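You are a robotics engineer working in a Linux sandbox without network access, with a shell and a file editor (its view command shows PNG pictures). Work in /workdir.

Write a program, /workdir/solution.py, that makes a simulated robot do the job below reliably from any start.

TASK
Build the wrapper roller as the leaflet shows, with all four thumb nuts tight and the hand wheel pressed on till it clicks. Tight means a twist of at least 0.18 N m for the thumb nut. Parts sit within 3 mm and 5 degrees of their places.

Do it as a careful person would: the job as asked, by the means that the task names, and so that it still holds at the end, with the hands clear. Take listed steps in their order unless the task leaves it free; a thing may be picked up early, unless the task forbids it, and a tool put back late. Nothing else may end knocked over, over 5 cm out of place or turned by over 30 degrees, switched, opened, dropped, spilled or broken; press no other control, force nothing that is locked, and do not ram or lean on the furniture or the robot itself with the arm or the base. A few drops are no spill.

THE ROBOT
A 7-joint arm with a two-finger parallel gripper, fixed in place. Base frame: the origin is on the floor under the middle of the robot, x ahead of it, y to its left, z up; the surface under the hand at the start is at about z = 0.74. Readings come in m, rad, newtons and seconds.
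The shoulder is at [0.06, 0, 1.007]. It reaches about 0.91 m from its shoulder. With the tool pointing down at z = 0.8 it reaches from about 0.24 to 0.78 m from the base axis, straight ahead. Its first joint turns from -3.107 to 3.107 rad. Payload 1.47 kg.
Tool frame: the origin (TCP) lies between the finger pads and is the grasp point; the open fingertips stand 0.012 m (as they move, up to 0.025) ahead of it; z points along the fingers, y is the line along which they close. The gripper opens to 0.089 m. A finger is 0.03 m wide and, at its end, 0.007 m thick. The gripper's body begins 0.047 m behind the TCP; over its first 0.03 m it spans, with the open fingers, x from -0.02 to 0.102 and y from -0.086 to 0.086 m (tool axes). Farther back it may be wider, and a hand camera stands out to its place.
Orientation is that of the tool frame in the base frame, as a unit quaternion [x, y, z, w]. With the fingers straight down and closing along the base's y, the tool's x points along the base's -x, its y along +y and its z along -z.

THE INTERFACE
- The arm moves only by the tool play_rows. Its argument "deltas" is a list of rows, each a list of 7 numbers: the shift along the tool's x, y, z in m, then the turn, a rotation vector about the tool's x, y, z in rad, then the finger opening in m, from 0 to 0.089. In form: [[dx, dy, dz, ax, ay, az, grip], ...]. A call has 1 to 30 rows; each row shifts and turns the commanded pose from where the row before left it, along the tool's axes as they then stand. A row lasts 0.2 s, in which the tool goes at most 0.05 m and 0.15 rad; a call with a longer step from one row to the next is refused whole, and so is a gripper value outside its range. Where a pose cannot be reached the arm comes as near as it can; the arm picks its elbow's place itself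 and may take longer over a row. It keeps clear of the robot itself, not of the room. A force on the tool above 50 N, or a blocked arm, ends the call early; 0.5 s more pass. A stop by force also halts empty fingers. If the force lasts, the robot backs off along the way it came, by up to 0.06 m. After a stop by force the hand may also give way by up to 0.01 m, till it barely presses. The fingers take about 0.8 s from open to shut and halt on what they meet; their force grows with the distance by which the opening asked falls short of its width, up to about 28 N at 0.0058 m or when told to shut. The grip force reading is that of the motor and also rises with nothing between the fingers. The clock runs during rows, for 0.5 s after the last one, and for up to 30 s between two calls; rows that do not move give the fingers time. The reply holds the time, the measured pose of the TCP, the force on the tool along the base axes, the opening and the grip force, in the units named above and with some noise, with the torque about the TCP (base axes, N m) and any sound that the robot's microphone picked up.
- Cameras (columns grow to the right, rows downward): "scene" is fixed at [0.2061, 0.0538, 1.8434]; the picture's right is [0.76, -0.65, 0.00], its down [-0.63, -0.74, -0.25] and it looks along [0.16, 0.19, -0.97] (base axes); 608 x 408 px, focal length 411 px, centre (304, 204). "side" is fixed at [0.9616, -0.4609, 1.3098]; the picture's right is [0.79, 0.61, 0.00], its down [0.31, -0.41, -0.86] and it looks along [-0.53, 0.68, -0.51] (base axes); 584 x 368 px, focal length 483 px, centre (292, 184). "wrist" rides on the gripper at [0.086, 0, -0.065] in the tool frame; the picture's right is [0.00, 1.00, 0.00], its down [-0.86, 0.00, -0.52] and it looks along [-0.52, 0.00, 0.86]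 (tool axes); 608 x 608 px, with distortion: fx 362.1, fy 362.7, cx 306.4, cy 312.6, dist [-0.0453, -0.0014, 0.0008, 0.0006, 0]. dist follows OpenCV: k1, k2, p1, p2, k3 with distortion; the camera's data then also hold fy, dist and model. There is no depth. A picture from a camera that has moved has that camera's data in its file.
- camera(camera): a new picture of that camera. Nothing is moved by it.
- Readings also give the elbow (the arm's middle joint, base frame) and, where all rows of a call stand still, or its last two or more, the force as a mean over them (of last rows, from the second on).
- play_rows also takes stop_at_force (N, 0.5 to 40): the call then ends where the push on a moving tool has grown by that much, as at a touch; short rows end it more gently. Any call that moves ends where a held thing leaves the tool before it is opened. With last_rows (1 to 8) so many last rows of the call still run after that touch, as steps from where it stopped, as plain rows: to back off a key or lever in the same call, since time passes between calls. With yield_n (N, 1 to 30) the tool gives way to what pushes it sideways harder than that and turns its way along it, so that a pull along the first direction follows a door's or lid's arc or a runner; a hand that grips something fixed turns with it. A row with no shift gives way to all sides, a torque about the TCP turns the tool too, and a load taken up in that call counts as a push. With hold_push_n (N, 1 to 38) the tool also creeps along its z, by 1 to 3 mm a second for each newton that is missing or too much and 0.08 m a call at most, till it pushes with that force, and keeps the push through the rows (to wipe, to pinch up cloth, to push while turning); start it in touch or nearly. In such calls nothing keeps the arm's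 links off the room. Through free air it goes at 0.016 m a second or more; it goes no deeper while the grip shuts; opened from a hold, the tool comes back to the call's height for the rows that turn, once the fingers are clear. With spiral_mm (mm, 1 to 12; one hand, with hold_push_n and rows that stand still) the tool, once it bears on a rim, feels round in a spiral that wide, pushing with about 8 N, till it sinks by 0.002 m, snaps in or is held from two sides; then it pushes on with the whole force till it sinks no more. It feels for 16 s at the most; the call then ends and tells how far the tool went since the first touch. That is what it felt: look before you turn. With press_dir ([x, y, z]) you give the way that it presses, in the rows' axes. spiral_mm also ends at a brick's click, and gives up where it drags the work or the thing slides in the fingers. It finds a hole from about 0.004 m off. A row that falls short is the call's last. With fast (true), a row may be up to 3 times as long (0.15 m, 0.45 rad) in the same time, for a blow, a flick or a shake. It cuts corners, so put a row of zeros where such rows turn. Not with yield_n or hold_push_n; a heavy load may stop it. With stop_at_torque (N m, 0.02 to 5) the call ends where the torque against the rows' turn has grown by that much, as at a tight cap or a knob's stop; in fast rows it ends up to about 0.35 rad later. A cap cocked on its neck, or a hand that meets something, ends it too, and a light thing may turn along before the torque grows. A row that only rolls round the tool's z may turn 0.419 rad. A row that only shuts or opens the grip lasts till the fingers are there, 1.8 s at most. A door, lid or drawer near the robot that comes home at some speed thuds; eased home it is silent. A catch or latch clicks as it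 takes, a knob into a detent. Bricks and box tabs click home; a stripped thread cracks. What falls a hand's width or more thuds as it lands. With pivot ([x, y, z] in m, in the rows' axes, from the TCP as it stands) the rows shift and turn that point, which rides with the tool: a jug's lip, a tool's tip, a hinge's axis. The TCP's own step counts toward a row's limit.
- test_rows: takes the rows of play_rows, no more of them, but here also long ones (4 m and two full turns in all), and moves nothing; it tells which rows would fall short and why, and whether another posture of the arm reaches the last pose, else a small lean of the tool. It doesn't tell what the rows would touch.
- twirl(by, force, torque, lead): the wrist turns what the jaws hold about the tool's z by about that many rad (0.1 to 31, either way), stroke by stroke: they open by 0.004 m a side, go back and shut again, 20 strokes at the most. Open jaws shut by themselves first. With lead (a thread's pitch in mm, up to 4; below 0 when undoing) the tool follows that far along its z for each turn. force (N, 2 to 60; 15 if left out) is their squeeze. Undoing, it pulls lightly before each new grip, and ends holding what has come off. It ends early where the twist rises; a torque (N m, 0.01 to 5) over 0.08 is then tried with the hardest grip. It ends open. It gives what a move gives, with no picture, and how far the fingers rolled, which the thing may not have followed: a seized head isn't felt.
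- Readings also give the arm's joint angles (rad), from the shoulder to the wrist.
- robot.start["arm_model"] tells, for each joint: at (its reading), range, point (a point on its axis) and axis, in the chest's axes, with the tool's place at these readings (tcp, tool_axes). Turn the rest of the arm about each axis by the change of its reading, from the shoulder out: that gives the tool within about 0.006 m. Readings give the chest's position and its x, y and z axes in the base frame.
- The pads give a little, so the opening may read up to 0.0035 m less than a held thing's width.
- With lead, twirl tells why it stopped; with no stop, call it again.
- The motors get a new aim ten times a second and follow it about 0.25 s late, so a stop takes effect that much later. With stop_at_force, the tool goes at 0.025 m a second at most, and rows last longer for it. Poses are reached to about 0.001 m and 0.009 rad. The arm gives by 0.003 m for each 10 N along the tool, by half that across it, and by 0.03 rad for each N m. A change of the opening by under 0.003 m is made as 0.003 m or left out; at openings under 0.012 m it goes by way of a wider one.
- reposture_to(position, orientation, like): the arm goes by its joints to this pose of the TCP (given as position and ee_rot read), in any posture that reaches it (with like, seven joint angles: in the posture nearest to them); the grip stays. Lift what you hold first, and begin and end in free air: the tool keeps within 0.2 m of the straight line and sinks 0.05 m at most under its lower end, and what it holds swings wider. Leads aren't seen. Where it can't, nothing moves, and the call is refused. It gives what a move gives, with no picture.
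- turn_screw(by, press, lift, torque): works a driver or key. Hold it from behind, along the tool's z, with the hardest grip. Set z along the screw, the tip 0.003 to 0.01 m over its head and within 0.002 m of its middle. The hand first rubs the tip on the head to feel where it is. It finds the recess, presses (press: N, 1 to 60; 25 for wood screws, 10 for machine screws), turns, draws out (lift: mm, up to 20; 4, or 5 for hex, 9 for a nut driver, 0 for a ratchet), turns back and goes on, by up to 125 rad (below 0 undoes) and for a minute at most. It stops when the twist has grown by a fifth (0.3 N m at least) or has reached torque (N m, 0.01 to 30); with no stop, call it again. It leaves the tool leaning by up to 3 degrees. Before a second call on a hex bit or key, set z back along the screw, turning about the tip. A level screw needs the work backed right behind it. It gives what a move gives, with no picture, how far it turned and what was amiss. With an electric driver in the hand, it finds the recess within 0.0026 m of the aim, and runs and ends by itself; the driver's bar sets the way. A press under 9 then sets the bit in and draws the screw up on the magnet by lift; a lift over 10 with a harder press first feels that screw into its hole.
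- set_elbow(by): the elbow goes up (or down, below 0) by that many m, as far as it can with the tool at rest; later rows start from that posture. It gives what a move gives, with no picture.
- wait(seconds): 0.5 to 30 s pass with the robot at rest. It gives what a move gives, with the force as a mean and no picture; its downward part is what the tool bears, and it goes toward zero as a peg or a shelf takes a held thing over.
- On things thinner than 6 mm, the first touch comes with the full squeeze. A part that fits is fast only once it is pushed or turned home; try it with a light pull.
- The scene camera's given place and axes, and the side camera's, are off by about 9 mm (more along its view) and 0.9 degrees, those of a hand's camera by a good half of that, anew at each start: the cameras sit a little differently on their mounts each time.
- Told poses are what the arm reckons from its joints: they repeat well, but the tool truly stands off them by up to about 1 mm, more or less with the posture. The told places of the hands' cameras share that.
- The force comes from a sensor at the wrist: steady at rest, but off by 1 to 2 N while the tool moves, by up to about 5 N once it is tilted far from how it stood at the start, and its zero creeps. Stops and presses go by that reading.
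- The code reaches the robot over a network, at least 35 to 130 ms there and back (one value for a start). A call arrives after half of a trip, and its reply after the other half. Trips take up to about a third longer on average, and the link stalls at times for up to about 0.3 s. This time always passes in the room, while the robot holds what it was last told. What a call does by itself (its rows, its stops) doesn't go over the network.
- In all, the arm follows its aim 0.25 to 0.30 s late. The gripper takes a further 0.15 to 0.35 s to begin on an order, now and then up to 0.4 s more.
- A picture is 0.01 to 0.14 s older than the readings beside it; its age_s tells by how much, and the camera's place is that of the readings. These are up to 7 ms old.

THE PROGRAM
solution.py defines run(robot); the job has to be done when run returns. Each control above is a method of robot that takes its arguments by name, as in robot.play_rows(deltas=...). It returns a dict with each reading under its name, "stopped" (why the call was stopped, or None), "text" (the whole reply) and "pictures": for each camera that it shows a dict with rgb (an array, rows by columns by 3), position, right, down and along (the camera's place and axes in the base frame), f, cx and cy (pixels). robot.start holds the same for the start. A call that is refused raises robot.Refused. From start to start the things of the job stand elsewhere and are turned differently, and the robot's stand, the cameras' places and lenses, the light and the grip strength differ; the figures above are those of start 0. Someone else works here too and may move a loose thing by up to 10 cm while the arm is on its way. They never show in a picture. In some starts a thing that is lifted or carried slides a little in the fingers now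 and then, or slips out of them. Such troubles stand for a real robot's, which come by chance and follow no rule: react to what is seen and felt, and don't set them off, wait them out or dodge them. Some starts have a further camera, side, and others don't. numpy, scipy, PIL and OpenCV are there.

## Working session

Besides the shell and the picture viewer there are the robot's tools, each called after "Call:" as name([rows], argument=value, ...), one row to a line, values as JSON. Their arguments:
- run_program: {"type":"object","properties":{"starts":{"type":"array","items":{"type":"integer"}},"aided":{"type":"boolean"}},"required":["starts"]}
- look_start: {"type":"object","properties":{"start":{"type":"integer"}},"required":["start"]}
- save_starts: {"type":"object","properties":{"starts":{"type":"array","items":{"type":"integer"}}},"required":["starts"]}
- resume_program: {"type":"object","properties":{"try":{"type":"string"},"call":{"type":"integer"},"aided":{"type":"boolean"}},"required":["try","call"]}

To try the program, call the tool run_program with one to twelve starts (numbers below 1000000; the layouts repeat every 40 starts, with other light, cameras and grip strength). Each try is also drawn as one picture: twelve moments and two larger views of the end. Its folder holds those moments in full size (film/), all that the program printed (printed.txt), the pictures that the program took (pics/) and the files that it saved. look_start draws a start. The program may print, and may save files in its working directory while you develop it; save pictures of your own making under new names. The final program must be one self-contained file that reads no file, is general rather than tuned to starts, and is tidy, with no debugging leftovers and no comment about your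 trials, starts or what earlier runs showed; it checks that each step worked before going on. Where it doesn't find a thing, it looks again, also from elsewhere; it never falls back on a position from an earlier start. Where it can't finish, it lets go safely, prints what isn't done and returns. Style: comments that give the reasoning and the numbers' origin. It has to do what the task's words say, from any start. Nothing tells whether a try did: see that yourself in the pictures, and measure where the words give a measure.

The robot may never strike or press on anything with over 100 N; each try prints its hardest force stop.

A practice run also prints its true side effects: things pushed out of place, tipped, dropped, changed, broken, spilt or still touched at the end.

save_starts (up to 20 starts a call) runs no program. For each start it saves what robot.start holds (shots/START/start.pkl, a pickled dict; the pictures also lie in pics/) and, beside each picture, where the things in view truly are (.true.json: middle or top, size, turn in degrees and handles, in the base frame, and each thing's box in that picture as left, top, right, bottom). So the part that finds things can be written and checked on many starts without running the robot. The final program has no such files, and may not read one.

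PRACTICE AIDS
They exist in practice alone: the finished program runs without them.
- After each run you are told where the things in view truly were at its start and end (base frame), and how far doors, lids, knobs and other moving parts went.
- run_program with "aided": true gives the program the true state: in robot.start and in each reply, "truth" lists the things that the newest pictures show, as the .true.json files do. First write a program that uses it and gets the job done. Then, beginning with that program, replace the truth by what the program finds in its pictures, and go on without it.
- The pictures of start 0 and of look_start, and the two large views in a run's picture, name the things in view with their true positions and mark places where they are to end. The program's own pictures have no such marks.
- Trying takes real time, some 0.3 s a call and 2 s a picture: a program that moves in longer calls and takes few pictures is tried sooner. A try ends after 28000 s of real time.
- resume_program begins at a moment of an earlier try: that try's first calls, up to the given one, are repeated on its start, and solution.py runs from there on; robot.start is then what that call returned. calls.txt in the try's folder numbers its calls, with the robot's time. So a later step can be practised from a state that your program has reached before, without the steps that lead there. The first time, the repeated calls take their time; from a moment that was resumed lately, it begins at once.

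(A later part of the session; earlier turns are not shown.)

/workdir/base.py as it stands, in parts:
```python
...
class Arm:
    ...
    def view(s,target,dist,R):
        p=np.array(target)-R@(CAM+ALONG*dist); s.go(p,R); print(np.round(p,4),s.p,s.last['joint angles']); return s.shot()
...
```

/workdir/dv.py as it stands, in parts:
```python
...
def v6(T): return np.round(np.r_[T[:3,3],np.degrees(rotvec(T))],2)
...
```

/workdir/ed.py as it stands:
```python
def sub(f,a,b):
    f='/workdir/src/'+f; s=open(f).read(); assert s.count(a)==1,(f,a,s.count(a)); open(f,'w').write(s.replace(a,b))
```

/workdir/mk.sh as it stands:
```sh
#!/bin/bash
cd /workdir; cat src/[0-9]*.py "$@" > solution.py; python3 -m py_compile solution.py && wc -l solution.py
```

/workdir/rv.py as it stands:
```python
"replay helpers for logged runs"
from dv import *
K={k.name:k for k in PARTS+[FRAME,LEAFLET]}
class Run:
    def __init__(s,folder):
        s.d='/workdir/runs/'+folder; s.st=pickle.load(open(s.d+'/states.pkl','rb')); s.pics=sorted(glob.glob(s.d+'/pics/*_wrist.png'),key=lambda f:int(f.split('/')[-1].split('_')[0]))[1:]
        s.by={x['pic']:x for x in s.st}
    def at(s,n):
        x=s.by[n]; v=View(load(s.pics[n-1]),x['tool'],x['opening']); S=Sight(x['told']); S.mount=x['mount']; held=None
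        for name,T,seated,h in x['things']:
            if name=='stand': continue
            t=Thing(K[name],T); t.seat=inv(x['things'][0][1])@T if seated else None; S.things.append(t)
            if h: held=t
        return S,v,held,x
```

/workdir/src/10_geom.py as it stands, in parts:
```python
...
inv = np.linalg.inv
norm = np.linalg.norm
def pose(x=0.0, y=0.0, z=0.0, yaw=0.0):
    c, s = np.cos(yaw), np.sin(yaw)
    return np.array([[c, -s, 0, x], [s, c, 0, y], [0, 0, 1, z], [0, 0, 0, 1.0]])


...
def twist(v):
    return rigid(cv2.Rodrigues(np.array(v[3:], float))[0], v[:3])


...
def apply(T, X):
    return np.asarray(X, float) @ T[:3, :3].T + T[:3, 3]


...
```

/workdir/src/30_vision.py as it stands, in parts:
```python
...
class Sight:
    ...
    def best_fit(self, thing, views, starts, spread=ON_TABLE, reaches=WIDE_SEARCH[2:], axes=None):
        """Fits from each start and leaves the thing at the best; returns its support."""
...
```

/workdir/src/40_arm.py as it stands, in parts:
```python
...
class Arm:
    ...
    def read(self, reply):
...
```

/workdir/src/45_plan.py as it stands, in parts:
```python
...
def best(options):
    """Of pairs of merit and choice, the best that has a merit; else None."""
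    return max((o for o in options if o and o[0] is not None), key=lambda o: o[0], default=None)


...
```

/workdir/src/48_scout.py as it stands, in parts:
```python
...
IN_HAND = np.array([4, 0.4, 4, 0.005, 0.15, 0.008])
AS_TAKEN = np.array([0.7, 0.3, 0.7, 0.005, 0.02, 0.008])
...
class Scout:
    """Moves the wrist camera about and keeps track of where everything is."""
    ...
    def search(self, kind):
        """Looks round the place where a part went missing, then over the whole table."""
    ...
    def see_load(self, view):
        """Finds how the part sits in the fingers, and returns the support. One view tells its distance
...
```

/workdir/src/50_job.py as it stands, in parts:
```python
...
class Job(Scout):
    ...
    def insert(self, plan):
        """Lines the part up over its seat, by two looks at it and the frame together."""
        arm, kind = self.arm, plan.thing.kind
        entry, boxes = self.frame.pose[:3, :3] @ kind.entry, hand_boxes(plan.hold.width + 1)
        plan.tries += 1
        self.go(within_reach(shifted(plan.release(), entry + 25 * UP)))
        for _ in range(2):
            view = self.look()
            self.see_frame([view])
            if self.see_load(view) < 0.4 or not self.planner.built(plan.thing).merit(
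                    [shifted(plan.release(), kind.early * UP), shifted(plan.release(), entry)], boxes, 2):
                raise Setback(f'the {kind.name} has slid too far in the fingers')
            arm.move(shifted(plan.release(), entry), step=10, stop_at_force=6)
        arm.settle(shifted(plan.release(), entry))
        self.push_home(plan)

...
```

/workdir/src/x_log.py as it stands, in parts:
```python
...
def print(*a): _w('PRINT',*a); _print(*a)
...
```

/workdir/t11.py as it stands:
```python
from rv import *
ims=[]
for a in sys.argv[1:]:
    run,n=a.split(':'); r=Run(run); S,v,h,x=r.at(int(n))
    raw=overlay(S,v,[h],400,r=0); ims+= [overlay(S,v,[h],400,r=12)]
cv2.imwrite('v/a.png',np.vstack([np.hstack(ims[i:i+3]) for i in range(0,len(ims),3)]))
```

View /workdir/v/a.png

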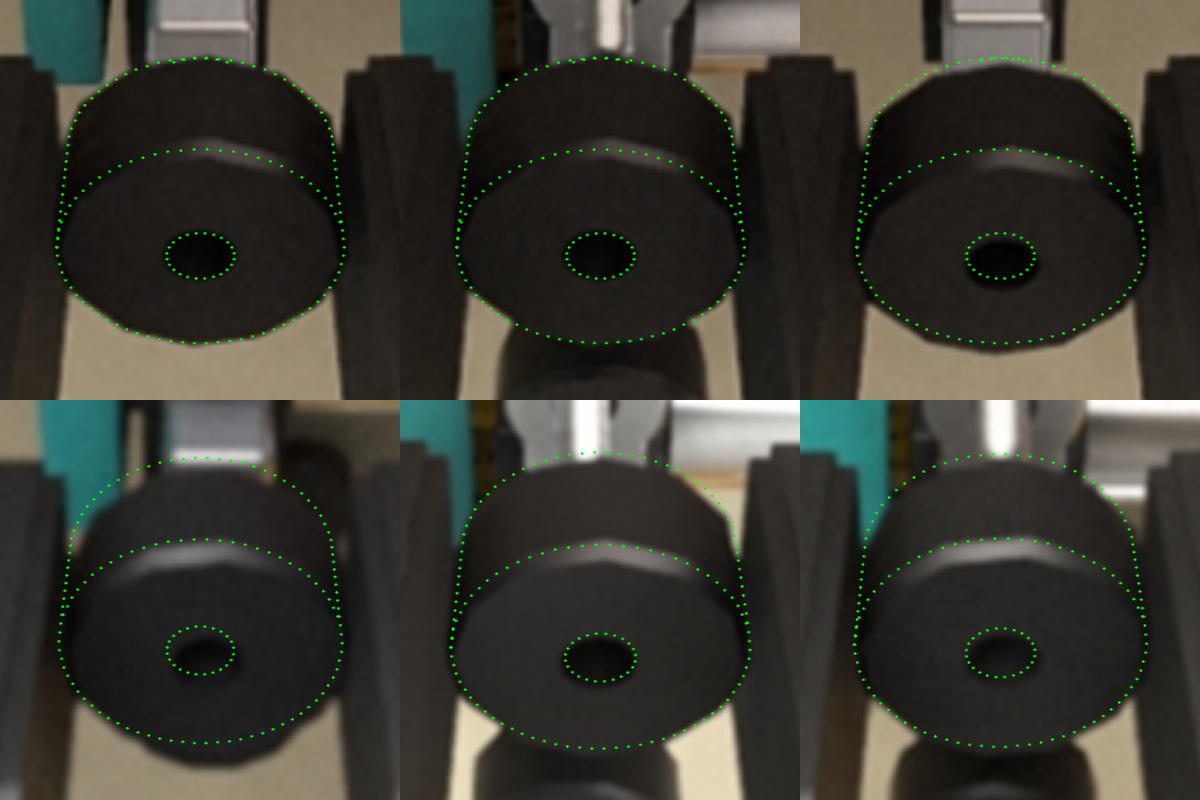

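```bash
cd /workdir; grep -n -A16 'def see_load' v/solution_026.py; grep -h 'load ' runs/02[3-6]_*/log.txt | awk '{l=$0; gsub(/[\[\]|]/,"",l); n=split(l,a," "); for(i=1;i<=n;i++) if(a[i]=="load"){x=a[i+2];z=a[i+4];s=a[i+6]}; if (x*x+z*z>6 || s*s>30) print $0}' | cut -c1-150
```

```text
1425:    def see_load(self, view):
1426-        """Finds how the part sits in the fingers. One view tells its distance only to
1427-        a few mm, so the pose in which it was taken counts unless it has clearly slid."""
1428-        sight, plan, thing = self.sight, self.held, self.held.thing
1429-        axes, taken = view.tool @ pose(*plan.hold.point), view.tool @ plan.as_taken
1430-        steady = sight.best_fit(thing, [view], [taken], AS_TAKEN, axes=axes), thing.pose
1431-        slides = itertools.product((0, -6, 6), (0, -6, 6), (0, -0.2, 0.2))
1432-        starts = [axes @ twist([x, 0, z, 0, swing, 0]) @ inv(axes) @ taken for x, z, swing in slides]
1433-        slid = sight.best_fit(thing, [view], starts, IN_HAND, axes=axes), thing.pose
1434-        gain = 0.2 if norm(apply(steady[1], thing.shape.middle) - apply(taken, thing.shape.middle)) < 2.5 else 0
1435-        thing.pose = slid[1] if slid[0] > steady[0] + gain else steady[1]
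1436-        plan.in_hand = inv(view.tool) @ thing.pose
1437-
1438-    def inspect(self, thing):
1439-        """Looks at a part that was let go at its seat, from where most of it shows.
1440-        Returns how far it is out of place, or None if it is not to be seen."""
1441-        sight = self.sight
t1115 c683     load  p90 [0.2 -0.0 3.6 | -0.0 -1.3 0.0] 0.37 0.77 o20.8 
t1120 c686     load  p91 [0.2 -0.0 3.6 | -0.0 -1.1 -0.0] 0.47 0.76 o20.8 
t2576 c1315     load  p126 [-2.6 0.1 0.8 | -0.0 -1.4 -0.1] 0.51 0.75 o52.0 
t2254 c1092     load  p94 [0.4 0.3 4.8 | -0.0 0.5 -0.0] 0.29 0.69 o52.0 
t2260 c1095     load  p95 [0.4 0.3 4.7 | -0.0 0.3 -0.0] 0.31 0.75 o52.0 
t 528 c357     load  p45 [-0.7 -0.2 3.4 | 0.0 0.3 0.0] 0.46 0.78 o20.8 
t 601 c397     load  p52 [-0.1 0.4 11.1 | -0.0 -15.1 0.1] 0.29 0.69 o20.8 
```

```bash
cd /workdir; export OMP_NUM_THREADS=1 OPENBLAS_NUM_THREADS=1; grep -A14 'TAKE feed' runs/026_start4/log.txt | cut -c1-170;  python t11.py 026_start4:93 026_start4:94 026_start3:94 026_start7:50 026_start1:79 026_start2:126
```

```text
t2128 c1048 TAKE feed (694 161 777 up 0.00 0.00 1.00) final hold w3 c7.4 lean 12
t2147 c1061     aim   p92 0.80 
t2150 c1063     shut [178.2, -64.3, 90.0] F[0.2, 1.2, -0.2] T[-0.19, 0.04, -0.0] o2.9 q7 -0.7 
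t2160 c1068     frame p93 [-0.2 0.6 0.0 | 0.0 -0.0 -0.1] 0.68
t2160 c1068     load  p93 [0.3 -0.1 0.4 | 0.0 -0.7 0.0] 0.47 0.64 o3.2 
t2166 c1071     frame p94 [0.3 0.0 -0.0 | -0.0 0.0 0.0] 0.62
t2166 c1071     load  p94 [0.5 -0.0 0.5 | 0.2 -0.0 -0.6] 0.60 0.64 o3.2 
t2180 c1081     short -0.8
t2189 c1088     frame p95 [-0.1 -0.2 -0.2 | 0.0 0.0 0.1] 0.70
t2189 c1088 INSPECT p95 feed  n1 off 1.4 0.76 0.70 
t2189 c1088 TAKE hand (590 79 772 up 0.00 -0.00 1.00) final hold w56 c2.7 lean 6
t2210 c1103     aim   p96 0.54 
t2214 c1105     shut [210.9, -184.3, 45.8] F[-0.1, 0.4, 0.1] T[-0.09, -0.02, 0.01] o55.6 q7 0.4 
t2220 c1110     frame p97 [0.2 0.3 0.2 | -0.0 0.0 -0.0] 0.65
t2220 c1110     load  p97 [-0.5 -0.1 -1.0 | -0.0 0.0 0.1] 0.59 0.61 o55.6 
```

View /workdir/v/a.png

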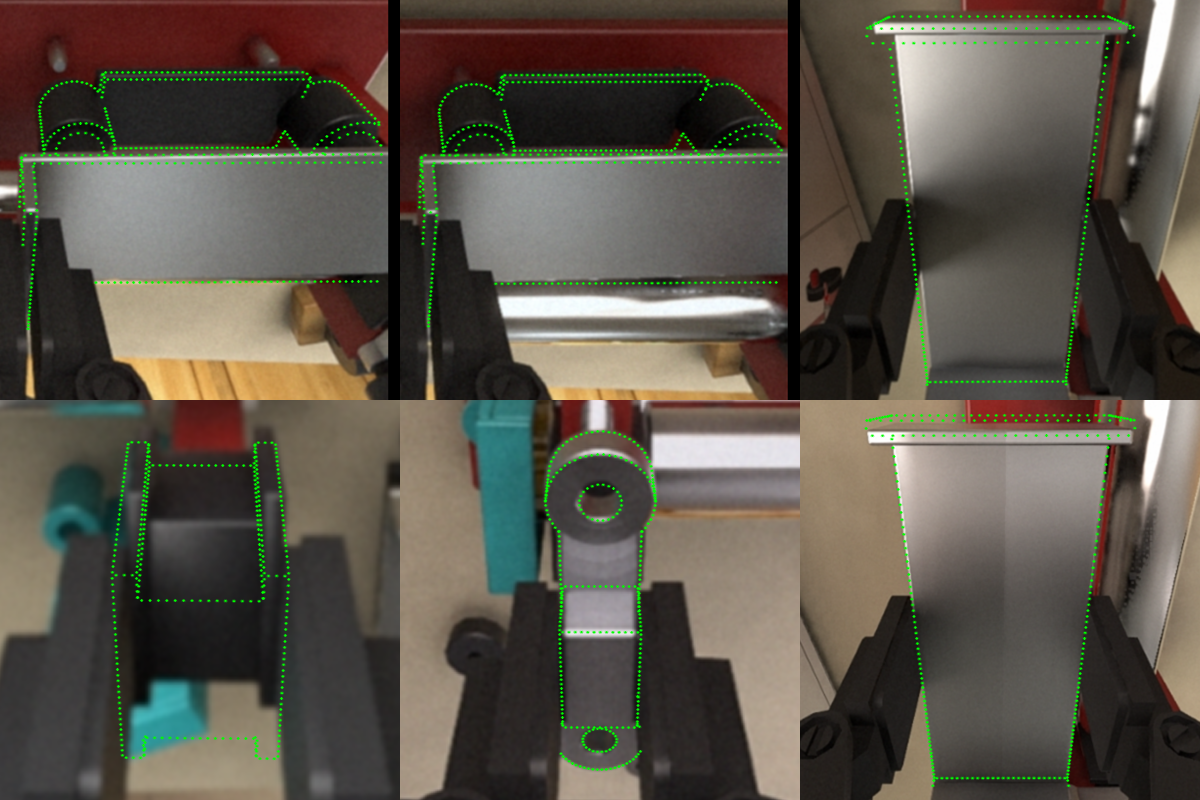

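```bash
cd /workdir; export OMP_NUM_THREADS=1 OPENBLAS_NUM_THREADS=1; python3 - <<'EOF'
from ed import sub
s=open('src/48_scout.py').read()
a=s.index('    def see_load'); b=s.index('    def inspect')
new='''    def see_load(self, view):
        """Finds how the part sits in the fingers, and returns the support. One view tells
        its distance only to a few mm, so the pose in which it was taken counts unless
        another fits clearly better: the more so, the farther it would have slid."""
        plan, thing = self.held, self.held.thing
        axes, taken = view.tool @ pose(*plan.hold.point), view.tool @ plan.as_taken

        def trial(x, z, swing, spread=IN_HAND, toll=0.15):
            start = axes @ twist([x, 0, z, 0, swing, 0]) @ inv(axes) @ taken
            support = self.sight.best_fit(thing, [view], [start], spread, axes=axes)
            way = norm(apply(thing.pose - taken, thing.shape.corners), axis=1).mean()
            return support - toll - 0.005 * way, (support, thing.pose)

        # It slides mostly the way that its weight pulls.
        down = -view.tool[2, [0, 2]]
        trials = [trial(*d * down, swing) for d in range(-5, 16, 5) for swing in (-0.3, 0, 0.3)]
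        trials += [trial(x, z, 0) for x in (-5, 5) for z in (0, 6)] + [trial(0, 0, 0, AS_TAKEN, 0)]
        support, thing.pose = best(trials)[1]
        plan.in_hand = inv(view.tool) @ thing.pose
        return support

'''
open('src/48_scout.py','w').write(s[:a]+new+s[b:])
EOF
cat > t10.py <<'EOF'
"see_load offline on logged pictures"
from rv import *
import re,collections,types
out=collections.defaultdict(list)
for run in sys.argv[1:]:
    r=Run(run)
    for l in open(r.d+'/log.txt'):
        if 'TAKE' in l: first=True
        m=re.search(r'load +p(\d+)',l)
        if not m: continue
        n=int(m.group(1)); S,v,h,x=r.at(n)
        if first: in_hand=inv(v.tool)@h.pose; first=False
        t0=time.time(); plan=types.SimpleNamespace(thing=h,as_taken=in_hand,hold=types.SimpleNamespace(point=np.array([0,0,17.])))
        b=Scout.see_load(types.SimpleNamespace(held=plan,sight=S),v); A=pose(0,0,17); d=v6(inv(A)@plan.in_hand@inv(in_hand)@A)
        out[h.kind.name[:5]].append(b)
        if norm(d[:3])>1.8 or abs(d[4])>2.5: print(run[4:],n,h.kind.name[:5],'%.2f'%b,d[[0,2,4]].round(1),'%.1fs'%(time.time()-t0),flush=True)
for k,o in out.items(): print(k,len(o),np.percentile(o,[0,10,50]).round(2),end='; ')
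EOF
python t10.py 026_start1 026_start2 026_start3 026_start4 > v/o1 2>&1 & python t10.py 026_start5 026_start7 026_start8 026_start57 > v/o2 2>&1; wait; cat v/o1; echo; cat v/o2
```

```text
start1 97 thumb 0.68 [ 1.1 -0.9  4.4] 1.1s
start1 101 thumb 0.56 [ 0.8 -0.7 -8. ] 1.3s
start2 90 black 0.77 [ 0.1  3.7 -1.2] 1.5s
start2 91 black 0.76 [ 0.2  3.7 -1.1] 1.5s
start2 106 thumb 0.72 [ 0.6 -0.  -3.8] 1.0s
start2 126 feed  0.81 [-1.8 -0.6 -0.3] 1.8s
start2 127 feed  0.81 [-1.8 -0.6 -0.4] 1.8s
start3 66 yoke 0.63 [-1.4  2.4 -0.4] 1.6s
start3 79 thumb 0.62 [-0.5 -1.3 -3.9] 1.3s
start3 80 thumb 0.59 [-3.8  2.2 -4.1] 1.3s
start3 94 feed  0.77 [0.4 5.7 1.1] 1.8s
start3 95 feed  0.81 [0.4 5.7 0.9] 1.7s
start4 89 thumb 0.68 [ 0.6 -1.5  5.3] 1.2s
start4 93 feed  0.64 [-0.   2.9 -0.2] 2.1s
brass 18 [0.59 0.61 0.64]; drive 8 [0.56 0.59 0.62]; white 18 [0.68 0.72 0.77]; upper 8 [0.54 0.56 0.67]; black 16 [0.63 0.64 0.71]; gear  8 [0.7  0.72 0.77]; yoke 16 [0.5  0.53 0.6 ]; thumb 32 [0.43 0.47 0.56]; feed  8 [0.6  0.63 0.76]; hand  8 [0.54 0.54 0.59]; 
start7 51 black 0.64 [ -0.1  11.9 -15.3] 1.6s
start7 52 black 0.69 [ -0.   11.8 -15.2] 0.9s
start7 81 thumb 0.52 [-1.8  0.6 -5.1] 1.3s
start8 70 thumb 0.75 [ 1.2 -1.1  3.6] 1.1s
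start8 74 thumb 0.72 [ 1.1 -1.2  3.9] 1.3s
start8 84 thumb 0.77 [ 1.1 -2.1  3.8] 1.2s
start8 85 thumb 0.67 [ 1.1 -2.1  3.9] 1.2s
start57 45 white 0.78 [-0.9  3.6  0.4] 1.5s
start57 49 upper 0.72 [-0.7 -2.2  1.2] 1.3s
start57 83 thumb 0.70 [-0.7 -1.9  3.5] 1.3s
start57 92 thumb 0.70 [-0.2 -1.1  4.1] 1.2s
start57 93 thumb 0.63 [ 0.1 -1.5  3.2] 1.2s
brass 18 [0.53 0.59 0.7 ]; drive 8 [0.59 0.59 0.64]; white 16 [0.63 0.67 0.73]; upper 8 [0.55 0.56 0.63]; black 20 [0.43 0.63 0.71]; gear  8 [0.72 0.73 0.79]; yoke 16 [0.49 0.52 0.57]; thumb 32 [0.36 0.49 0.57]; feed  9 [0.73 0.74 0.79]; hand  8 [0.51 0.52 0.55]; 
```

```bash
cd /workdir; python3 - <<'EOF'
from ed import sub
sub('50_job.py','self.see_load(view) < 0.4','self.see_load(view) < 0.33')
EOF
./mk.sh src/x_log.py; python3 -m py_compile solution.py && echo ok; cat ev.py; ls runs | tail -30 | tr '\n' ' '
```

```text
1843 solution.py
ok
import sys,re,glob
for a in sys.argv[1:]:
  for f in sorted(glob.glob('/workdir/runs/%s*/log.txt'%a),key=lambda f:int(re.search(r'start(\d+)',f).group(1))):
    k=None; n=0; out=[]; last=None; held=False
    for l in open(f):
        m=re.search(r'TAKE (\w+)',l)
        if m: k=m.group(1); n+=1; held=False; last=None
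        if 'shut' in l: held=True
        if 'left the tool' in l and held and ' o0.' in l: out.append('DROP %s#%d row%s'%(k,n,re.search(r'row (\d+)',l).group(1)))
        m=re.search(r'load +p\d+ \[(\S+) (\S+) (\S+) \| \S+ (\S+) \S+\] (\S+) (\S+)',l)
        if m and (float(m.group(1))**2+float(m.group(3))**2>6 or abs(float(m.group(4)))>4) and last is None: last=1; out.append('slide %s#%d x%s z%s r%s (%s %s)'%(k,n,*m.group(1,3,4,5,6)))
        m=re.search(r'PRINT (.*)',l)
        if m and 'slipped' not in l and 'is built' not in l: out.append('%s#%d:'%(k,n)+m.group(1).replace('Setback: ','').replace('the ','')[:34])
        if 'PUSH_AGAIN' in l or 'Traceback' in l: out.append(l.split()[-1])
        m=re.search(r'^t *(\d+) .*END',l)
        if m: out.append('t'+m.group(1))
    print(f.split('/')[-2][4:],'; '.join(out)[:420])
020_start12 020_start13 020_start14 020_start15 020_start16 020_start17 020_start18 020_start19 021_start0 021_start1 022_start2 022_start3 022_start4 022_start5 022_start6 022_start7 023_start0 023_start1 023_start17 023_start9 024_start17 025_start17 026_start1 026_start2 026_start3 026_start4 026_start5 026_start57 026_start7 026_start8 
```

Call:
run_program(starts=[1,7,40,46,49,50,51,52])

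```text
start 1: the program ran to its end; ended at 2197 s after 1152 calls; force stops 0; side effects: none; picture: runs/027_start1/film.png
truly, at the start (base frame, m): red roller frame middle [0.514, -0.244, 0.809], turned -91.0 degrees; brass bearing middle [0.406, -0.185, 0.749], turned 20.0 degrees; brass bearing middle [0.295, -0.245, 0.749], turned -37.0 degrees; white bearing middle [0.433, -0.042, 0.755], turned -75.0 degrees; white bearing middle [0.454, 0.148, 0.755], turned 150.0 degrees; black bearing middle [0.364, -0.245, 0.754], turned 165.0 degrees; black bearing middle [0.376, 0.025, 0.754], turned 108.0 degrees; drive roller middle [0.553, 0.054, 0.761], turned -94.0 degrees; upper roller middle [0.614, 0.061, 0.761], turned -94.0 degrees; steel yoke middle [0.313, -0.183, 0.75], turned 110.0 degrees; steel yoke middle [0.447, 0.043, 0.75], turned 140.0 degrees; feed table middle [0.557, -0.46, 0.777], turned 79.0 degrees; teal gear guard middle [0.466, -0.515, 0.79], turned -79.0 degrees; thumb nut middle [0.622, -0.314, 0.749], turned -27.0 degrees; thumb nut middle [0.368, -0.117, 0.749], turned 51.0 degrees; thumb nut middle [0.411, -0.414, 0.749], turned -89.0 degrees
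truly, at the end (base frame, m): red roller frame middle [0.514, -0.245, 0.809], turned -91.0 degrees; brass bearing middle [0.504, -0.34, 0.789], turned -91.0 degrees; brass bearing middle [0.507, -0.169, 0.789], turned -91.0 degrees; white bearing middle [0.504, -0.339, 0.813], turned -91.0 degrees; white bearing middle [0.506, -0.169, 0.813], turned 89.0 degrees; black bearing middle [0.504, -0.339, 0.843], turned -91.0 degrees; black bearing middle [0.506, -0.169, 0.843], turned 89.0 degrees; drive roller middle [0.505, -0.26, 0.797], turned 178.0 degrees; upper roller middle [0.504, -0.25, 0.828], turned 179.0 degrees; steel yoke middle [0.504, -0.34, 0.868], turned 89.0 degrees; steel yoke middle [0.506, -0.17, 0.868], turned 89.0 degrees; feed table middle [0.557, -0.255, 0.791], turned 89.0 degrees; teal gear guard middle [0.506, -0.141, 0.804], turned -92.0 degrees; thumb nut middle [0.532, -0.34, 0.875], turned 25.0 degrees; thumb nut middle [0.534, -0.17, 0.875], turned 14.0 degrees; thumb nut middle [0.476, -0.339, 0.875], turned -74.0 degrees
The wrapper roller is built.

start 7: the program ran to its end; ended at 2779 s after 1461 calls; force stops 0; side effects: none; picture: runs/027_start7/film.png
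truly, at the start (base frame, m): red roller frame middle [0.508, 0.296, 0.809], turned -45.0 degrees; brass bearing middle [0.189, 0.296, 0.749], turned -19.0 degrees; brass bearing middle [0.334, 0.288, 0.749], turned -46.0 degrees; white bearing middle [0.28, 0.301, 0.755], turned -61.0 degrees; white bearing middle [0.161, 0.401, 0.755], turned 101.0 degrees; black bearing middle [0.084, 0.492, 0.754], turned 71.0 degrees; black bearing middle [0.262, 0.44, 0.754], turned -160.0 degrees; drive roller middle [0.329, 0.515, 0.761], turned -34.0 degrees; upper roller middle [0.354, 0.571, 0.761], turned -34.0 degrees; steel yoke middle [0.041, 0.432, 0.75], turned 80.0 degrees; steel yoke middle [0.668, 0.281, 0.75], turned -123.0 degrees; feed table middle [0.52, 0.076, 0.777], turned -135.0 degrees; teal gear guard middle [0.471, 0.167, 0.79], turned -111.0 degrees; thumb nut middle [0.27, 0.222, 0.749], turned 75.0 degrees; thumb nut middle [0.559, -0.019, 0.749], turned -123.0 degrees; thumb nut middle [0.402, 0.121, 0.749], turned -142.0 degrees
truly, at the end (base frame, m): red roller frame middle [0.508, 0.296, 0.809], turned -45.0 degrees; brass bearing middle [0.569, 0.223, 0.789], turned -45.0 degrees; brass bearing middle [0.449, 0.344, 0.789], turned -45.0 degrees; white bearing middle [0.449, 0.343, 0.813], turned -45.0 degrees; white bearing middle [0.569, 0.222, 0.813], turned 135.0 degrees; black bearing middle [0.569, 0.223, 0.843], turned 135.0 degrees; black bearing middle [0.449, 0.343, 0.843], turned 135.0 degrees; drive roller middle [0.513, 0.279, 0.797], turned -137.0 degrees; upper roller middle [0.506, 0.286, 0.828], turned -135.0 degrees; steel yoke middle [0.57, 0.222, 0.868], turned -45.0 degrees; steel yoke middle [0.45, 0.343, 0.868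], turned -45.0 degrees; feed table middle [0.546, 0.32, 0.791], turned 135.0 degrees; teal gear guard middle [0.43, 0.363, 0.804], turned -45.0 degrees; thumb nut middle [0.429, 0.323, 0.875], turned 32.0 degrees; thumb nut middle [0.589, 0.242, 0.875], turned -29.0 degrees; thumb nut middle [0.469, 0.363, 0.875], turned -148.0 degrees
Setback: a part slipped out of the fingers
The wrapper roller is built.

start 40: the program ran to its end; ended at 2103 s after 1052 calls; force stops 0; side effects: none; picture: runs/027_start40/film.png
truly, at the start (base frame, m): red roller frame middle [0.515, 0.214, 0.809], turned -45.0 degrees; brass bearing middle [0.09, 0.395, 0.749], turned 128.0 degrees; brass bearing middle [0.333, 0.293, 0.749], turned -104.0 degrees; white bearing middle [0.393, 0.192, 0.755], turned -147.0 degrees; white bearing middle [0.153, 0.535, 0.755], turned 20.0 degrees; black bearing middle [0.267, 0.259, 0.754], turned -114.0 degrees; black bearing middle [0.33, 0.209, 0.754], turned -1.0 degrees; drive roller middle [0.349, 0.414, 0.761], turned -59.0 degrees; upper roller middle [0.394, 0.454, 0.761], turned -59.0 degrees; steel yoke middle [0.201, 0.438, 0.75], turned -113.0 degrees; steel yoke middle [0.482, 0.104, 0.75], turned 50.0 degrees; feed table middle [0.761, 0.016, 0.777], turned -168.0 degrees; teal gear guard middle [0.409, 0.072, 0.79], turned -151.0 degrees; thumb nut middle [0.586, 0.034, 0.749], turned 35.0 degrees; thumb nut middle [0.374, 0.139, 0.749], turned -157.0 degrees; thumb nut middle [0.7, 0.169, 0.749], turned 179.0 degrees
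truly, at the end (base frame, m): red roller frame middle [0.515, 0.214, 0.809], turned -45.0 degrees; brass bearing middle [0.456, 0.261, 0.789], turned 135.0 degrees; brass bearing middle [0.576, 0.14, 0.789], turned 135.0 degrees; white bearing middle [0.576, 0.14, 0.813], turned -45.0 degrees; white bearing middle [0.456, 0.261, 0.813], turned -45.0 degrees; black bearing middle [0.456, 0.261, 0.843], turned -45.0 degrees; black bearing middle [0.576, 0.14, 0.843], turned -45.0 degrees; drive roller middle [0.52, 0.196, 0.797], turned -143.0 degrees; upper roller middle [0.512, 0.204, 0.828], turned -135.0 degrees; steel yoke middle [0.577, 0.14, 0.868], turned 135.0 degrees; steel yoke middle [0.457, 0.26, 0.868], turned 135.0 degrees; feed table middle [0.553, 0.237, 0.791], turned 135.0 degrees; teal gear guard middle [0.437, 0.281, 0.804], turned -45.0 degrees; thumb nut middle [0.556, 0.121, 0.875], turned 29.0 degrees; thumb nut middle [0.596, 0.16, 0.875], turned -173.0 degrees; thumb nut middle [0.476, 0.281, 0.875], turned -174.0 degrees
Setback: the fingers missed the black bearing
The wrapper roller is built.

start 46: the program ran to its end; ended at 2194 s after 1152 calls; force stops 0; side effects: none; picture: runs/027_start46/film.png
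truly, at the start (base frame, m): red roller frame middle [0.434, 0.349, 0.809], turned -20.0 degrees; brass bearing middle [0.265, 0.283, 0.749], turned 87.0 degrees; brass bearing middle [0.314, 0.663, 0.749], turned 46.0 degrees; white bearing middle [0.013, 0.46, 0.755], turned 175.0 degrees; white bearing middle [0.102, 0.623, 0.755], turned -19.0 degrees; black bearing middle [0.032, 0.526, 0.754], turned 141.0 degrees; black bearing middle [0.177, 0.453, 0.754], turned -24.0 degrees; drive roller middle [0.229, 0.576, 0.761], turned -43.0 degrees; upper roller middle [0.262, 0.628, 0.761], turned -43.0 degrees; steel yoke middle [0.206, 0.339, 0.75], turned -178.0 degrees; steel yoke middle [0.302, 0.247, 0.75], turned -50.0 degrees; feed table middle [0.643, 0.237, 0.777], turned -137.0 degrees; teal gear guard middle [0.399, 0.11, 0.79], turned 40.0 degrees; thumb nut middle [0.16, 0.389, 0.749], turned 21.0 degrees; thumb nut middle [0.545, -0.02, 0.749], turned -74.0 degrees; thumb nut middle [0.612, 0.128, 0.749], turned 63.0 degrees
truly, at the end (base frame, m): red roller frame middle [0.434, 0.347, 0.809], turned -21.0 degrees; brass bearing middle [0.52, 0.304, 0.789], turned 158.0 degrees; brass bearing middle [0.361, 0.366, 0.789], turned -21.0 degrees; white bearing middle [0.361, 0.366, 0.813], turned 159.0 degrees; white bearing middle [0.52, 0.304, 0.813], turned -21.0 degrees; black bearing middle [0.361, 0.366, 0.843], turned 159.0 degrees; black bearing middle [0.519, 0.305, 0.843], turned -21.0 degrees; drive roller middle [0.446, 0.333, 0.797], turned 69.0 degrees; upper roller middle [0.437, 0.336, 0.828], turned 60.0 degrees; steel yoke middle [0.52, 0.304, 0.868], turned 159.0 degrees; steel yoke middle [0.362, 0.366, 0.868], turned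 -21.0 degrees; feed table middle [0.46, 0.383, 0.791], turned 159.0 degrees; teal gear guard middle [0.335, 0.376, 0.804], turned -21.0 degrees; thumb nut middle [0.372, 0.392, 0.875], turned -25.0 degrees; thumb nut middle [0.53, 0.33, 0.875], turned -28.0 degrees; thumb nut middle [0.351, 0.34, 0.875], turned 150.0 degrees
The wrapper roller is built.

start 49: the program ran to its end; ended at 843 s after 535 calls; force stops 0; side effects: none; picture: runs/027_start49/film.png
truly, at the start (base frame, m): red roller frame middle [0.576, 0.384, 0.809], turned 136.0 degrees; brass bearing middle [0.433, 0.371, 0.749], turned 154.0 degrees; brass bearing middle [0.279, 0.517, 0.749], turned 121.0 degrees; white bearing middle [0.16, 0.654, 0.755], turned -90.0 degrees; white bearing middle [0.344, 0.499, 0.755], turned 123.0 degrees; black bearing middle [0.492, 0.539, 0.754], turned -155.0 degrees; black bearing middle [0.328, 0.364, 0.754], turned 170.0 degrees; drive roller middle [0.297, 0.648, 0.761], turned -43.0 degrees; upper roller middle [0.331, 0.699, 0.761], turned -43.0 degrees; steel yoke middle [0.148, 0.724, 0.75], turned -59.0 degrees; steel yoke middle [0.251, 0.454, 0.75], turned 73.0 degrees; feed table middle [0.792, 0.204, 0.777], turned 19.0 degrees; teal gear guard middle [0.373, 0.259, 0.79], turned -121.0 degrees; thumb nut middle [0.511, 0.191, 0.749], turned 111.0 degrees; thumb nut middle [0.442, 0.59, 0.749], turned -10.0 degrees; thumb nut middle [0.423, 0.531, 0.749], turned 52.0 degrees
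truly, at the end (base frame, m): red roller frame middle [0.576, 0.384, 0.809], turned 136.0 degrees; brass bearing middle [0.513, 0.456, 0.789], turned -44.0 degrees; brass bearing middle [0.636, 0.338, 0.789], turned 136.0 degrees; white bearing middle [0.513, 0.456, 0.813], turned -44.0 degrees; white bearing middle [0.636, 0.338, 0.813], turned 136.0 degrees; black bearing middle [0.636, 0.338, 0.843], turned 136.0 degrees; black bearing middle [0.513, 0.456, 0.843], turned 136.0 degrees; drive roller middle [0.569, 0.403, 0.797], turned -145.0 degrees; upper roller middle [0.576, 0.396, 0.828], turned 46.0 degrees; steel yoke middle [0.146, 0.727, 0.75], turned -60.0 degrees; steel yoke middle [0.251, 0.454, 0.75], turned 73.0 degrees; feed table middle [0.792, 0.204, 0.777], turned 19.0 degrees; teal gear guard middle [0.655, 0.318, 0.804], turned 136.0 degrees; thumb nut middle [0.511, 0.191, 0.749], turned 111.0 degrees; thumb nut middle [0.442, 0.59, 0.749], turned -10.0 degrees; thumb nut middle [0.423, 0.531, 0.749], turned 52.0 degrees
Setback: the fingers missed the white bearing
Setback: a part slipped out of the fingers
CRASH e 712, in candidates
    X = apply(stance, np.vstack([shape.points[i[chosen]], top[np.linspace(0, len(top) - 1, 23).astype(int)]]))
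                                                          ~~~^^^^^^^^^^^^^^^^^^^^^^^^^^^^^^^^^^^^^^^^^^^^^^
IndexError: index 0 is out of bounds for axis 0 with size 0

start 50: the program ran to its end; ended at 2600 s after 1292 calls; force stops 0; side effects: none; picture: runs/027_start50/film.png
truly, at the start (base frame, m): red roller frame middle [0.62, 0.294, 0.809], turned 134.0 degrees; brass bearing middle [0.183, 0.488, 0.749], turned -120.0 degrees; brass bearing middle [0.264, 0.483, 0.749], turned -82.0 degrees; white bearing middle [0.39, 0.325, 0.755], turned -119.0 degrees; white bearing middle [0.519, 0.417, 0.755], turned -68.0 degrees; black bearing middle [0.472, 0.135, 0.754], turned -90.0 degrees; black bearing middle [0.329, 0.444, 0.754], turned -20.0 degrees; drive roller middle [0.385, 0.494, 0.761], turned -43.0 degrees; upper roller middle [0.417, 0.546, 0.761], turned -43.0 degrees; steel yoke middle [0.575, 0.141, 0.75], turned -37.0 degrees; steel yoke middle [0.348, 0.364, 0.75], turned -40.0 degrees; feed table middle [0.849, 0.098, 0.777], turned -167.0 degrees; teal gear guard middle [0.648, 0.073, 0.79], turned -157.0 degrees; thumb nut middle [0.776, 0.167, 0.749], turned -10.0 degrees; thumb nut middle [0.679, 0.122, 0.749], turned 107.0 degrees; thumb nut middle [0.564, 0.025, 0.749], turned 177.0 degrees
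truly, at the end (base frame, m): red roller frame middle [0.62, 0.293, 0.809], turned 134.0 degrees; brass bearing middle [0.679, 0.246, 0.789], turned 134.0 degrees; brass bearing middle [0.56, 0.367, 0.789], turned -46.0 degrees; white bearing middle [0.679, 0.246, 0.813], turned -46.0 degrees; white bearing middle [0.56, 0.368, 0.813], turned -46.0 degrees; black bearing middle [0.56, 0.367, 0.843], turned -46.0 degrees; black bearing middle [0.679, 0.246, 0.843], turned -46.0 degrees; drive roller middle [0.615, 0.311, 0.797], turned 37.0 degrees; upper roller middle [0.623, 0.303, 0.828], turned 168.0 degrees; steel yoke middle [0.678, 0.246, 0.868], turned 134.0 degrees; steel yoke middle [0.559, 0.368, 0.868], turned -45.0 degrees; feed table middle [0.582, 0.27, 0.791], turned 134.0 degrees; teal gear guard middle [0.698, 0.225, 0.804], turned 134.0 degrees; thumb nut middle [0.54, 0.348, 0.875], turned 19.0 degrees; thumb nut middle [0.58, 0.387, 0.875], turned 98.0 degrees; thumb nut middle [0.658, 0.226, 0.875], turned 178.0 degrees
Setback: a part slipped out of the fingers
Setback: the fingers missed the black bearing
The wrapper roller is built.

start 51: the program ran to its end; ended at 2315 s after 1219 calls; force stops 0; side effects: none; picture: runs/027_start51/film.png
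truly, at the start (base frame, m): red roller frame middle [0.508, 0.367, 0.809], turned -45.0 degrees; brass bearing middle [0.294, 0.396, 0.749], turned 172.0 degrees; brass bearing middle [0.254, 0.326, 0.749], turned 150.0 degrees; white bearing middle [0.203, 0.367, 0.755], turned -165.0 degrees; white bearing middle [0.362, 0.352, 0.755], turned -73.0 degrees; black bearing middle [0.537, 0.135, 0.754], turned -70.0 degrees; black bearing middle [0.102, 0.47, 0.754], turned -79.0 degrees; drive roller middle [0.319, 0.582, 0.761], turned -41.0 degrees; upper roller middle [0.35, 0.635, 0.761], turned -41.0 degrees; steel yoke middle [0.203, 0.528, 0.75], turned 108.0 degrees; steel yoke middle [0.309, 0.213, 0.75], turned 30.0 degrees; feed table middle [0.777, 0.158, 0.777], turned -139.0 degrees; teal gear guard middle [0.492, 0.207, 0.79], turned 135.0 degrees; thumb nut middle [0.431, 0.18, 0.749], turned 60.0 degrees; thumb nut middle [0.617, 0.244, 0.749], turned 175.0 degrees; thumb nut middle [0.419, 0.288, 0.749], turned 2.0 degrees
truly, at the end (base frame, m): red roller frame middle [0.508, 0.367, 0.809], turned -45.0 degrees; brass bearing middle [0.449, 0.414, 0.789], turned 135.0 degrees; brass bearing middle [0.569, 0.293, 0.789], turned 135.0 degrees; white bearing middle [0.569, 0.293, 0.813], turned 135.0 degrees; white bearing middle [0.449, 0.414, 0.813], turned 135.0 degrees; black bearing middle [0.569, 0.293, 0.843], turned -45.0 degrees; black bearing middle [0.449, 0.414, 0.843], turned -45.0 degrees; drive roller middle [0.513, 0.349, 0.797], turned 51.0 degrees; upper roller middle [0.505, 0.357, 0.828], turned -99.0 degrees; steel yoke middle [0.449, 0.413, 0.868], turned 135.0 degrees; steel yoke middle [0.57, 0.293, 0.868], turned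 -45.0 degrees; feed table middle [0.546, 0.39, 0.791], turned 135.0 degrees; teal gear guard middle [0.429, 0.434, 0.804], turned -45.0 degrees; thumb nut middle [0.549, 0.274, 0.875], turned 42.0 degrees; thumb nut middle [0.469, 0.433, 0.875], turned -131.0 degrees; thumb nut middle [0.429, 0.394, 0.875], turned 26.0 degrees
Setback: the fingers missed the black bearing
The wrapper roller is built.

start 52: the program ran to its end; ended at 2190 s after 1108 calls; force stops 0; side effects: none; picture: runs/027_start52/film.png
truly, at the start (base frame, m): red roller frame middle [0.492, 0.361, 0.809], turned 106.0 degrees; brass bearing middle [0.3, 0.441, 0.749], turned -152.0 degrees; brass bearing middle [0.169, 0.577, 0.749], turned 67.0 degrees; white bearing middle [0.249, 0.366, 0.755], turned 135.0 degrees; white bearing middle [0.151, 0.383, 0.755], turned -133.0 degrees; black bearing middle [0.396, 0.679, 0.754], turned -54.0 degrees; black bearing middle [0.041, 0.529, 0.754], turned 97.0 degrees; drive roller middle [0.247, 0.619, 0.761], turned -52.0 degrees; upper roller middle [0.288, 0.664, 0.761], turned -52.0 degrees; steel yoke middle [0.127, 0.476, 0.75], turned 108.0 degrees; steel yoke middle [0.245, 0.301, 0.75], turned -126.0 degrees; feed table middle [0.705, 0.23, 0.777], turned 25.0 degrees; teal gear guard middle [0.421, 0.17, 0.79], turned 35.0 degrees; thumb nut middle [0.307, 0.313, 0.749], turned 83.0 degrees; thumb nut middle [0.246, 0.486, 0.749], turned 145.0 degrees; thumb nut middle [0.198, 0.414, 0.749], turned -18.0 degrees
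truly, at the end (base frame, m): red roller frame middle [0.492, 0.361, 0.809], turned 105.0 degrees; brass bearing middle [0.475, 0.455, 0.789], turned 106.0 degrees; brass bearing middle [0.521, 0.29, 0.789], turned -75.0 degrees; white bearing middle [0.521, 0.29, 0.813], turned 105.0 degrees; white bearing middle [0.475, 0.455, 0.813], turned 106.0 degrees; black bearing middle [0.521, 0.29, 0.843], turned -75.0 degrees; black bearing middle [0.475, 0.455, 0.843], turned 106.0 degrees; drive roller middle [0.496, 0.378, 0.797], turned -18.0 degrees; upper roller middle [0.499, 0.369, 0.828], turned 100.0 degrees; steel yoke middle [0.52, 0.292, 0.868], turned 105.0 degrees; steel yoke middle [0.475, 0.455, 0.868], turned 106.0 degrees; feed table middle [0.447, 0.359, 0.791], turned 105.0 degrees; teal gear guard middle [0.528, 0.263, 0.804], turned 106.0 degrees; thumb nut middle [0.547, 0.298, 0.875], turned 23.0 degrees; thumb nut middle [0.502, 0.462, 0.875], turned 60.0 degrees; thumb nut middle [0.493, 0.283, 0.875], turned -104.0 degrees
The wrapper roller is built.
```

```bash
cd /workdir; export OMP_NUM_THREADS=1 OPENBLAS_NUM_THREADS=1; python ev.py 027; python st.py is 027; tail -32 runs/027_start49/log.txt | cut -c1-200 | head -14; grep -B3 -A10 'DROP\|slipped' runs/027_start7/log.txt | cut -c1-200; grep -c . runs/027_start7/log.txt
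```

```text
start1 slide brass#3 x0.4 z3.1 r0.5 (0.37 0.34); t2197
start7 DROP brass#2 row3; PUSH_AGAIN; PUSH_AGAIN; PUSH_AGAIN; PUSH_AGAIN; PUSH_AGAIN; PUSH_AGAIN; PUSH_AGAIN; PUSH_AGAIN; PUSH_AGAIN; PUSH_AGAIN; PUSH_AGAIN; PUSH_AGAIN; PUSH_AGAIN; PUSH_AGAIN; PUSH_AGAIN; slide thumb#14 x-1.1 z-0.9 r-4.7 (0.15 0.35); t2779
start40 black#7:fingers missed black bearing; t2103
start46 PUSH_AGAIN; PUSH_AGAIN; slide thumb#14 x1.3 z-0.0 r5.1 (0.25 0.56); slide thumb#15 x2.3 z-1.0 r-7.2 (0.22 0.37); t2194
start49 white#4:fingers missed white bearing; DROP yoke#11 row3; last):; t843
start50 DROP brass#2 row4; black#9:fingers missed black bearing; slide thumb#17 x-0.1 z-1.3 r5.5 (0.15 0.44); t2600
start51 black#7:fingers missed black bearing; slide thumb#14 x-2.8 z1.0 r1.6 (0.09 0.33); t2315
start52 slide thumb#12 x1.0 z-1.9 r4.4 (0.22 0.50); t2190
i black 0.2/.69/.66 0.2/.77/.27 0.6/.68/.68 1.2/.73/.73 1.0/.58/.58 1.0/.75/.34 0.3/.57/.51 0.5/.74/.32 0.3/.71/.63 0.6/.71/.50 0.1/.72/.73 0.3/.71/.57 0.9/.71/.52 1.0/.74/.74 0.7/.65/.64 0.2/.68/.25
i brass 0.8/.59/.33 0.1/.66/.66 0.1/.57/.57 0.8/.54/.54 0.6/.53/.43 0.4/.63/.62 0.1/.66/.27 0.2/.61/.50 1.3/.59/.29 0.8/.67/.31 0.4/.59/.59 0.2/.59/.21 0.4/.49/.25 0.3/.60/.61 0.3/.60/.27 0.8/.62/.27
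i drive 0.5/.80/.80 0.9/.73/.74 1.2/.78/.80n2 0.9/.79/.79 1.8/.75/.75 1.9/.80/.79 1.0/.78/.77 1.1/.74/.72
i feed 0.3/.71/.58 0.5/.74/.75 1.2/.71/.72 0.4/.77/.48 0.2/.77/.48 1.7/.80/.79 0.1/.71/.51
i gear 0.9/.85/.84 0.5/.88/.87 0.6/.83/.57 0.3/.84/.55 0.6/.88/.87 0.4/.85/.62 1.0/.82/.82 1.1/.86/.61
i hand 1.8/.69/.69 1.0/.72/.31 0.8/.74/.73 0.4/.72/.72 1.0/.63/.32n3 0.4/.66/.66 0.5/.58/.25
i thumb 1.1/.60/.21 0.5/.72/.70 0.4/.61/.68 0.2/.71/.24 0.4/.69/.33 1.2/.76/.22 0.3/.58/.27 0.2/.64/.59 0.2/.66/.66 0.2/.68/.66 0.3/.63/.25 0.4/.63/.20 0.1/.62/.26 0.2/.66/.29 0.2/.66/.66 0.4/.71/.70 0.5/.75/.75 0.3/.66/.64 0.4/.55/.53 0.3/.54/.54 0.8/.66/.66 0.5/.66/.65 0.7/.59/.56 1.1/.58/.59 0.3/.77/.77 0.1/.82/.82 0.2/.74/.73 0.7/.79/.78 0.5/.75/.75 0.2/.74/.74 0.8/.77/.75 1.9/.71/.23 0.1/.75/.75 1.5/.63/.63 0.2/.75/.75 1.7/.64/.19 0.3/.63/.26 0.6/.75/.60 0.4/.74/.74 0.7/.65/.64 0.7/.75/.74 0.4/.72/.72 1.1/.61/.61 1.1/.71/.69 0.6/.73/.73 0.4/.78/.78 1.0/.67/.65 0.8/.78/.77 0.1/.61/.62 0.4/.60/.48 0.1/.56/.52 0.1/.64/.64 0.5/.73/.73 0.4/.69/.68 0.2/.58/.56 0.2/.73/.24
i upper 1.3/.70/.75n2 1.5/.71/.60 0.8/.67/.68 0.7/.65/.62 1.2/.62/.62 0.7/.64/.66 0.8/.64/.65 0.4/.71/.64
i white 1.5/.65/.65 0.8/.60/.60 0.8/.55/.55 0.3/.70/.71 13.3/.28/.66n3 13.0/.18/.62n3 0.2/.48/.32 1.3/.65/.39 0.3/.56/.36 0.2/.59/.59 0.3/.62/.38 0.4/.72/.72 1.7/.57/.57 0.1/.64/.49 0.5/.58/.41 0.4/.62/.42 13.1/.29/.59n3 12.8/.33/.55n3 13.4/.30/.55n3 13.1/.38/.57n3 12.6/.35/.53n3 12.8/.33/.56n3 13.6/.33/.56n3 13.0/.33/.55n3 13.0/.33/.55n3 13.7/.34/.55n3 13.3/.31/.54n3 12.9/.37/.55n3 13.1/.39/.55n3 12.4/.38/.57n3 13.7/.29/.58n3 1.0/.38/.40 1.3/.57/.36
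i yoke 0.3/.67/.66 0.2/.74/.71 1.5/.71/.71 0.8/.60/.60 0.3/.68/.65 1.4/.66/.66n2 0.7/.73/.70 1.3/.69/.68 1.4/.73/.70 1.0/.69/.68 2.0/.71/.68 1.1/.71/.70 0.8/.66/.64 0.5/.65/.65
s black 1 -1 -0 -0 -0 -0 2 -1 0 -0 -0 0 -0 0 0 1
s brass 4 1 70 1 1 0 1 8 2 2 -0 3 2 2 1 1 -0
s drive 2 0 2 7 1 1 1 0
s feed 17 17 17 0 16 17 18 17
s gear 0 -0 -0 -0 -0 0 -0 1
s hand -2 -1 0 -0 -2 -0 -1
s thumb 0 -0 0 0 0 -0 -1 0 -0 7 1 3 0 1 0 4 0 5 5 4 6 4 0 5 -0 -0 3 -0
s upper 0 1 0 -0 1 1 1 -1
s white -1 -1 0 1 1 2 -0 0 0 -0 2 1 -1 -1 -1 45 46 1 1 1 2 1 1 1 1 1 2 2 2 1 1 1 -0 1
s yoke -1 -1 0 -1 -0 -0 0 -0 1 -0 -0 -0 -0 -0
t 824 c523     stop [533.4, 61.3, 59.7] F[-0.9, -0.7, 0.4] T[0.11, -0.13, 0.02] o0.0 q7 1.0 stopped in row 3: the held thing left the tool
t 825 c523 PRINT Setback: a part slipped out of the fingers
t 825 c523 LOSE yoke(147 725 775 up -0.00 -0.00 1.00) p63 0.73 
t 843 c535 Traceback (most recent call last):
  File "solution.py", line 1841, in run
    try: _run(_Robot(robot))
         ~~~~^^^^^^^^^^^^^^^
  File "solution.py", line 1767, in run
    job.build_in(*undone[0])
    ~~~~~~~~~~~~^^^^^^^^^^^^
  File "solution.py", line 1746, in build_in
    if self.advance(kind, seat):
       ~~~~~~~~~~~~^^^^^^^^^^^^
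  File "solution.py", line 1727, in advance
t 194 c125     aim   p21 0.55 
t 198 c127     shut [-234.3, -222.2, 29.1] F[0.2, 0.1, -0.0] T[-0.04, 0.07, 0.01] o20.8 q7 -0.1 
t 198 c128     stop [-233.9, -221.4, 54.5] F[0.2, 0.2, -0.2] T[-0.04, 0.03, 0.0] o0.0 q7 -0.1 stopped in row 3: the held thing left the tool
t 199 c128 PRINT Setback: a part slipped out of the fingers
t 199 c128 LOSE brass(189 296 774 up 0.00 0.00 1.00) p21 0.55 
t 222 c146 STOCK p25 gone [] unsure ['feed (524 74 777 up -0.00 -0.00 1.00)', 'brass(187 292 749 up -0.00 0.00 1.00)']
t 269 c171 EXAMINE p30 brass(187 292 749 up 0.00 0.00 1.00) 0.67 0.67 0.67 
t 269 c171 TAKE brass(187 292 749 up 0.00 0.00 1.00) final hold w21 c0.0 lean 0
t 300 c186     aim   p31 0.56 
t 304 c188     shut [-231.7, -226.3, 28.9] F[0.4, 0.0, -0.0] T[-0.01, 0.08, 0.0] o20.8 q7 -0.0 
t 312 c194     frame p32 [-0.8 -0.2 -0.1 | 0.0 0.0 0.1] 0.78
t 312 c194     load  p32 [0.0 0.3 0.1 | 0.0 0.0 0.1] 0.21 0.60 o20.8 
t 316 c197     frame p33 [-0.2 -0.3 -0.2 | -0.0 0.0 0.0] 0.76
t 316 c197     load  p33 [0.0 0.3 0.1 | 0.0 0.1 0.1] 0.18 0.55 o20.8 
343
```

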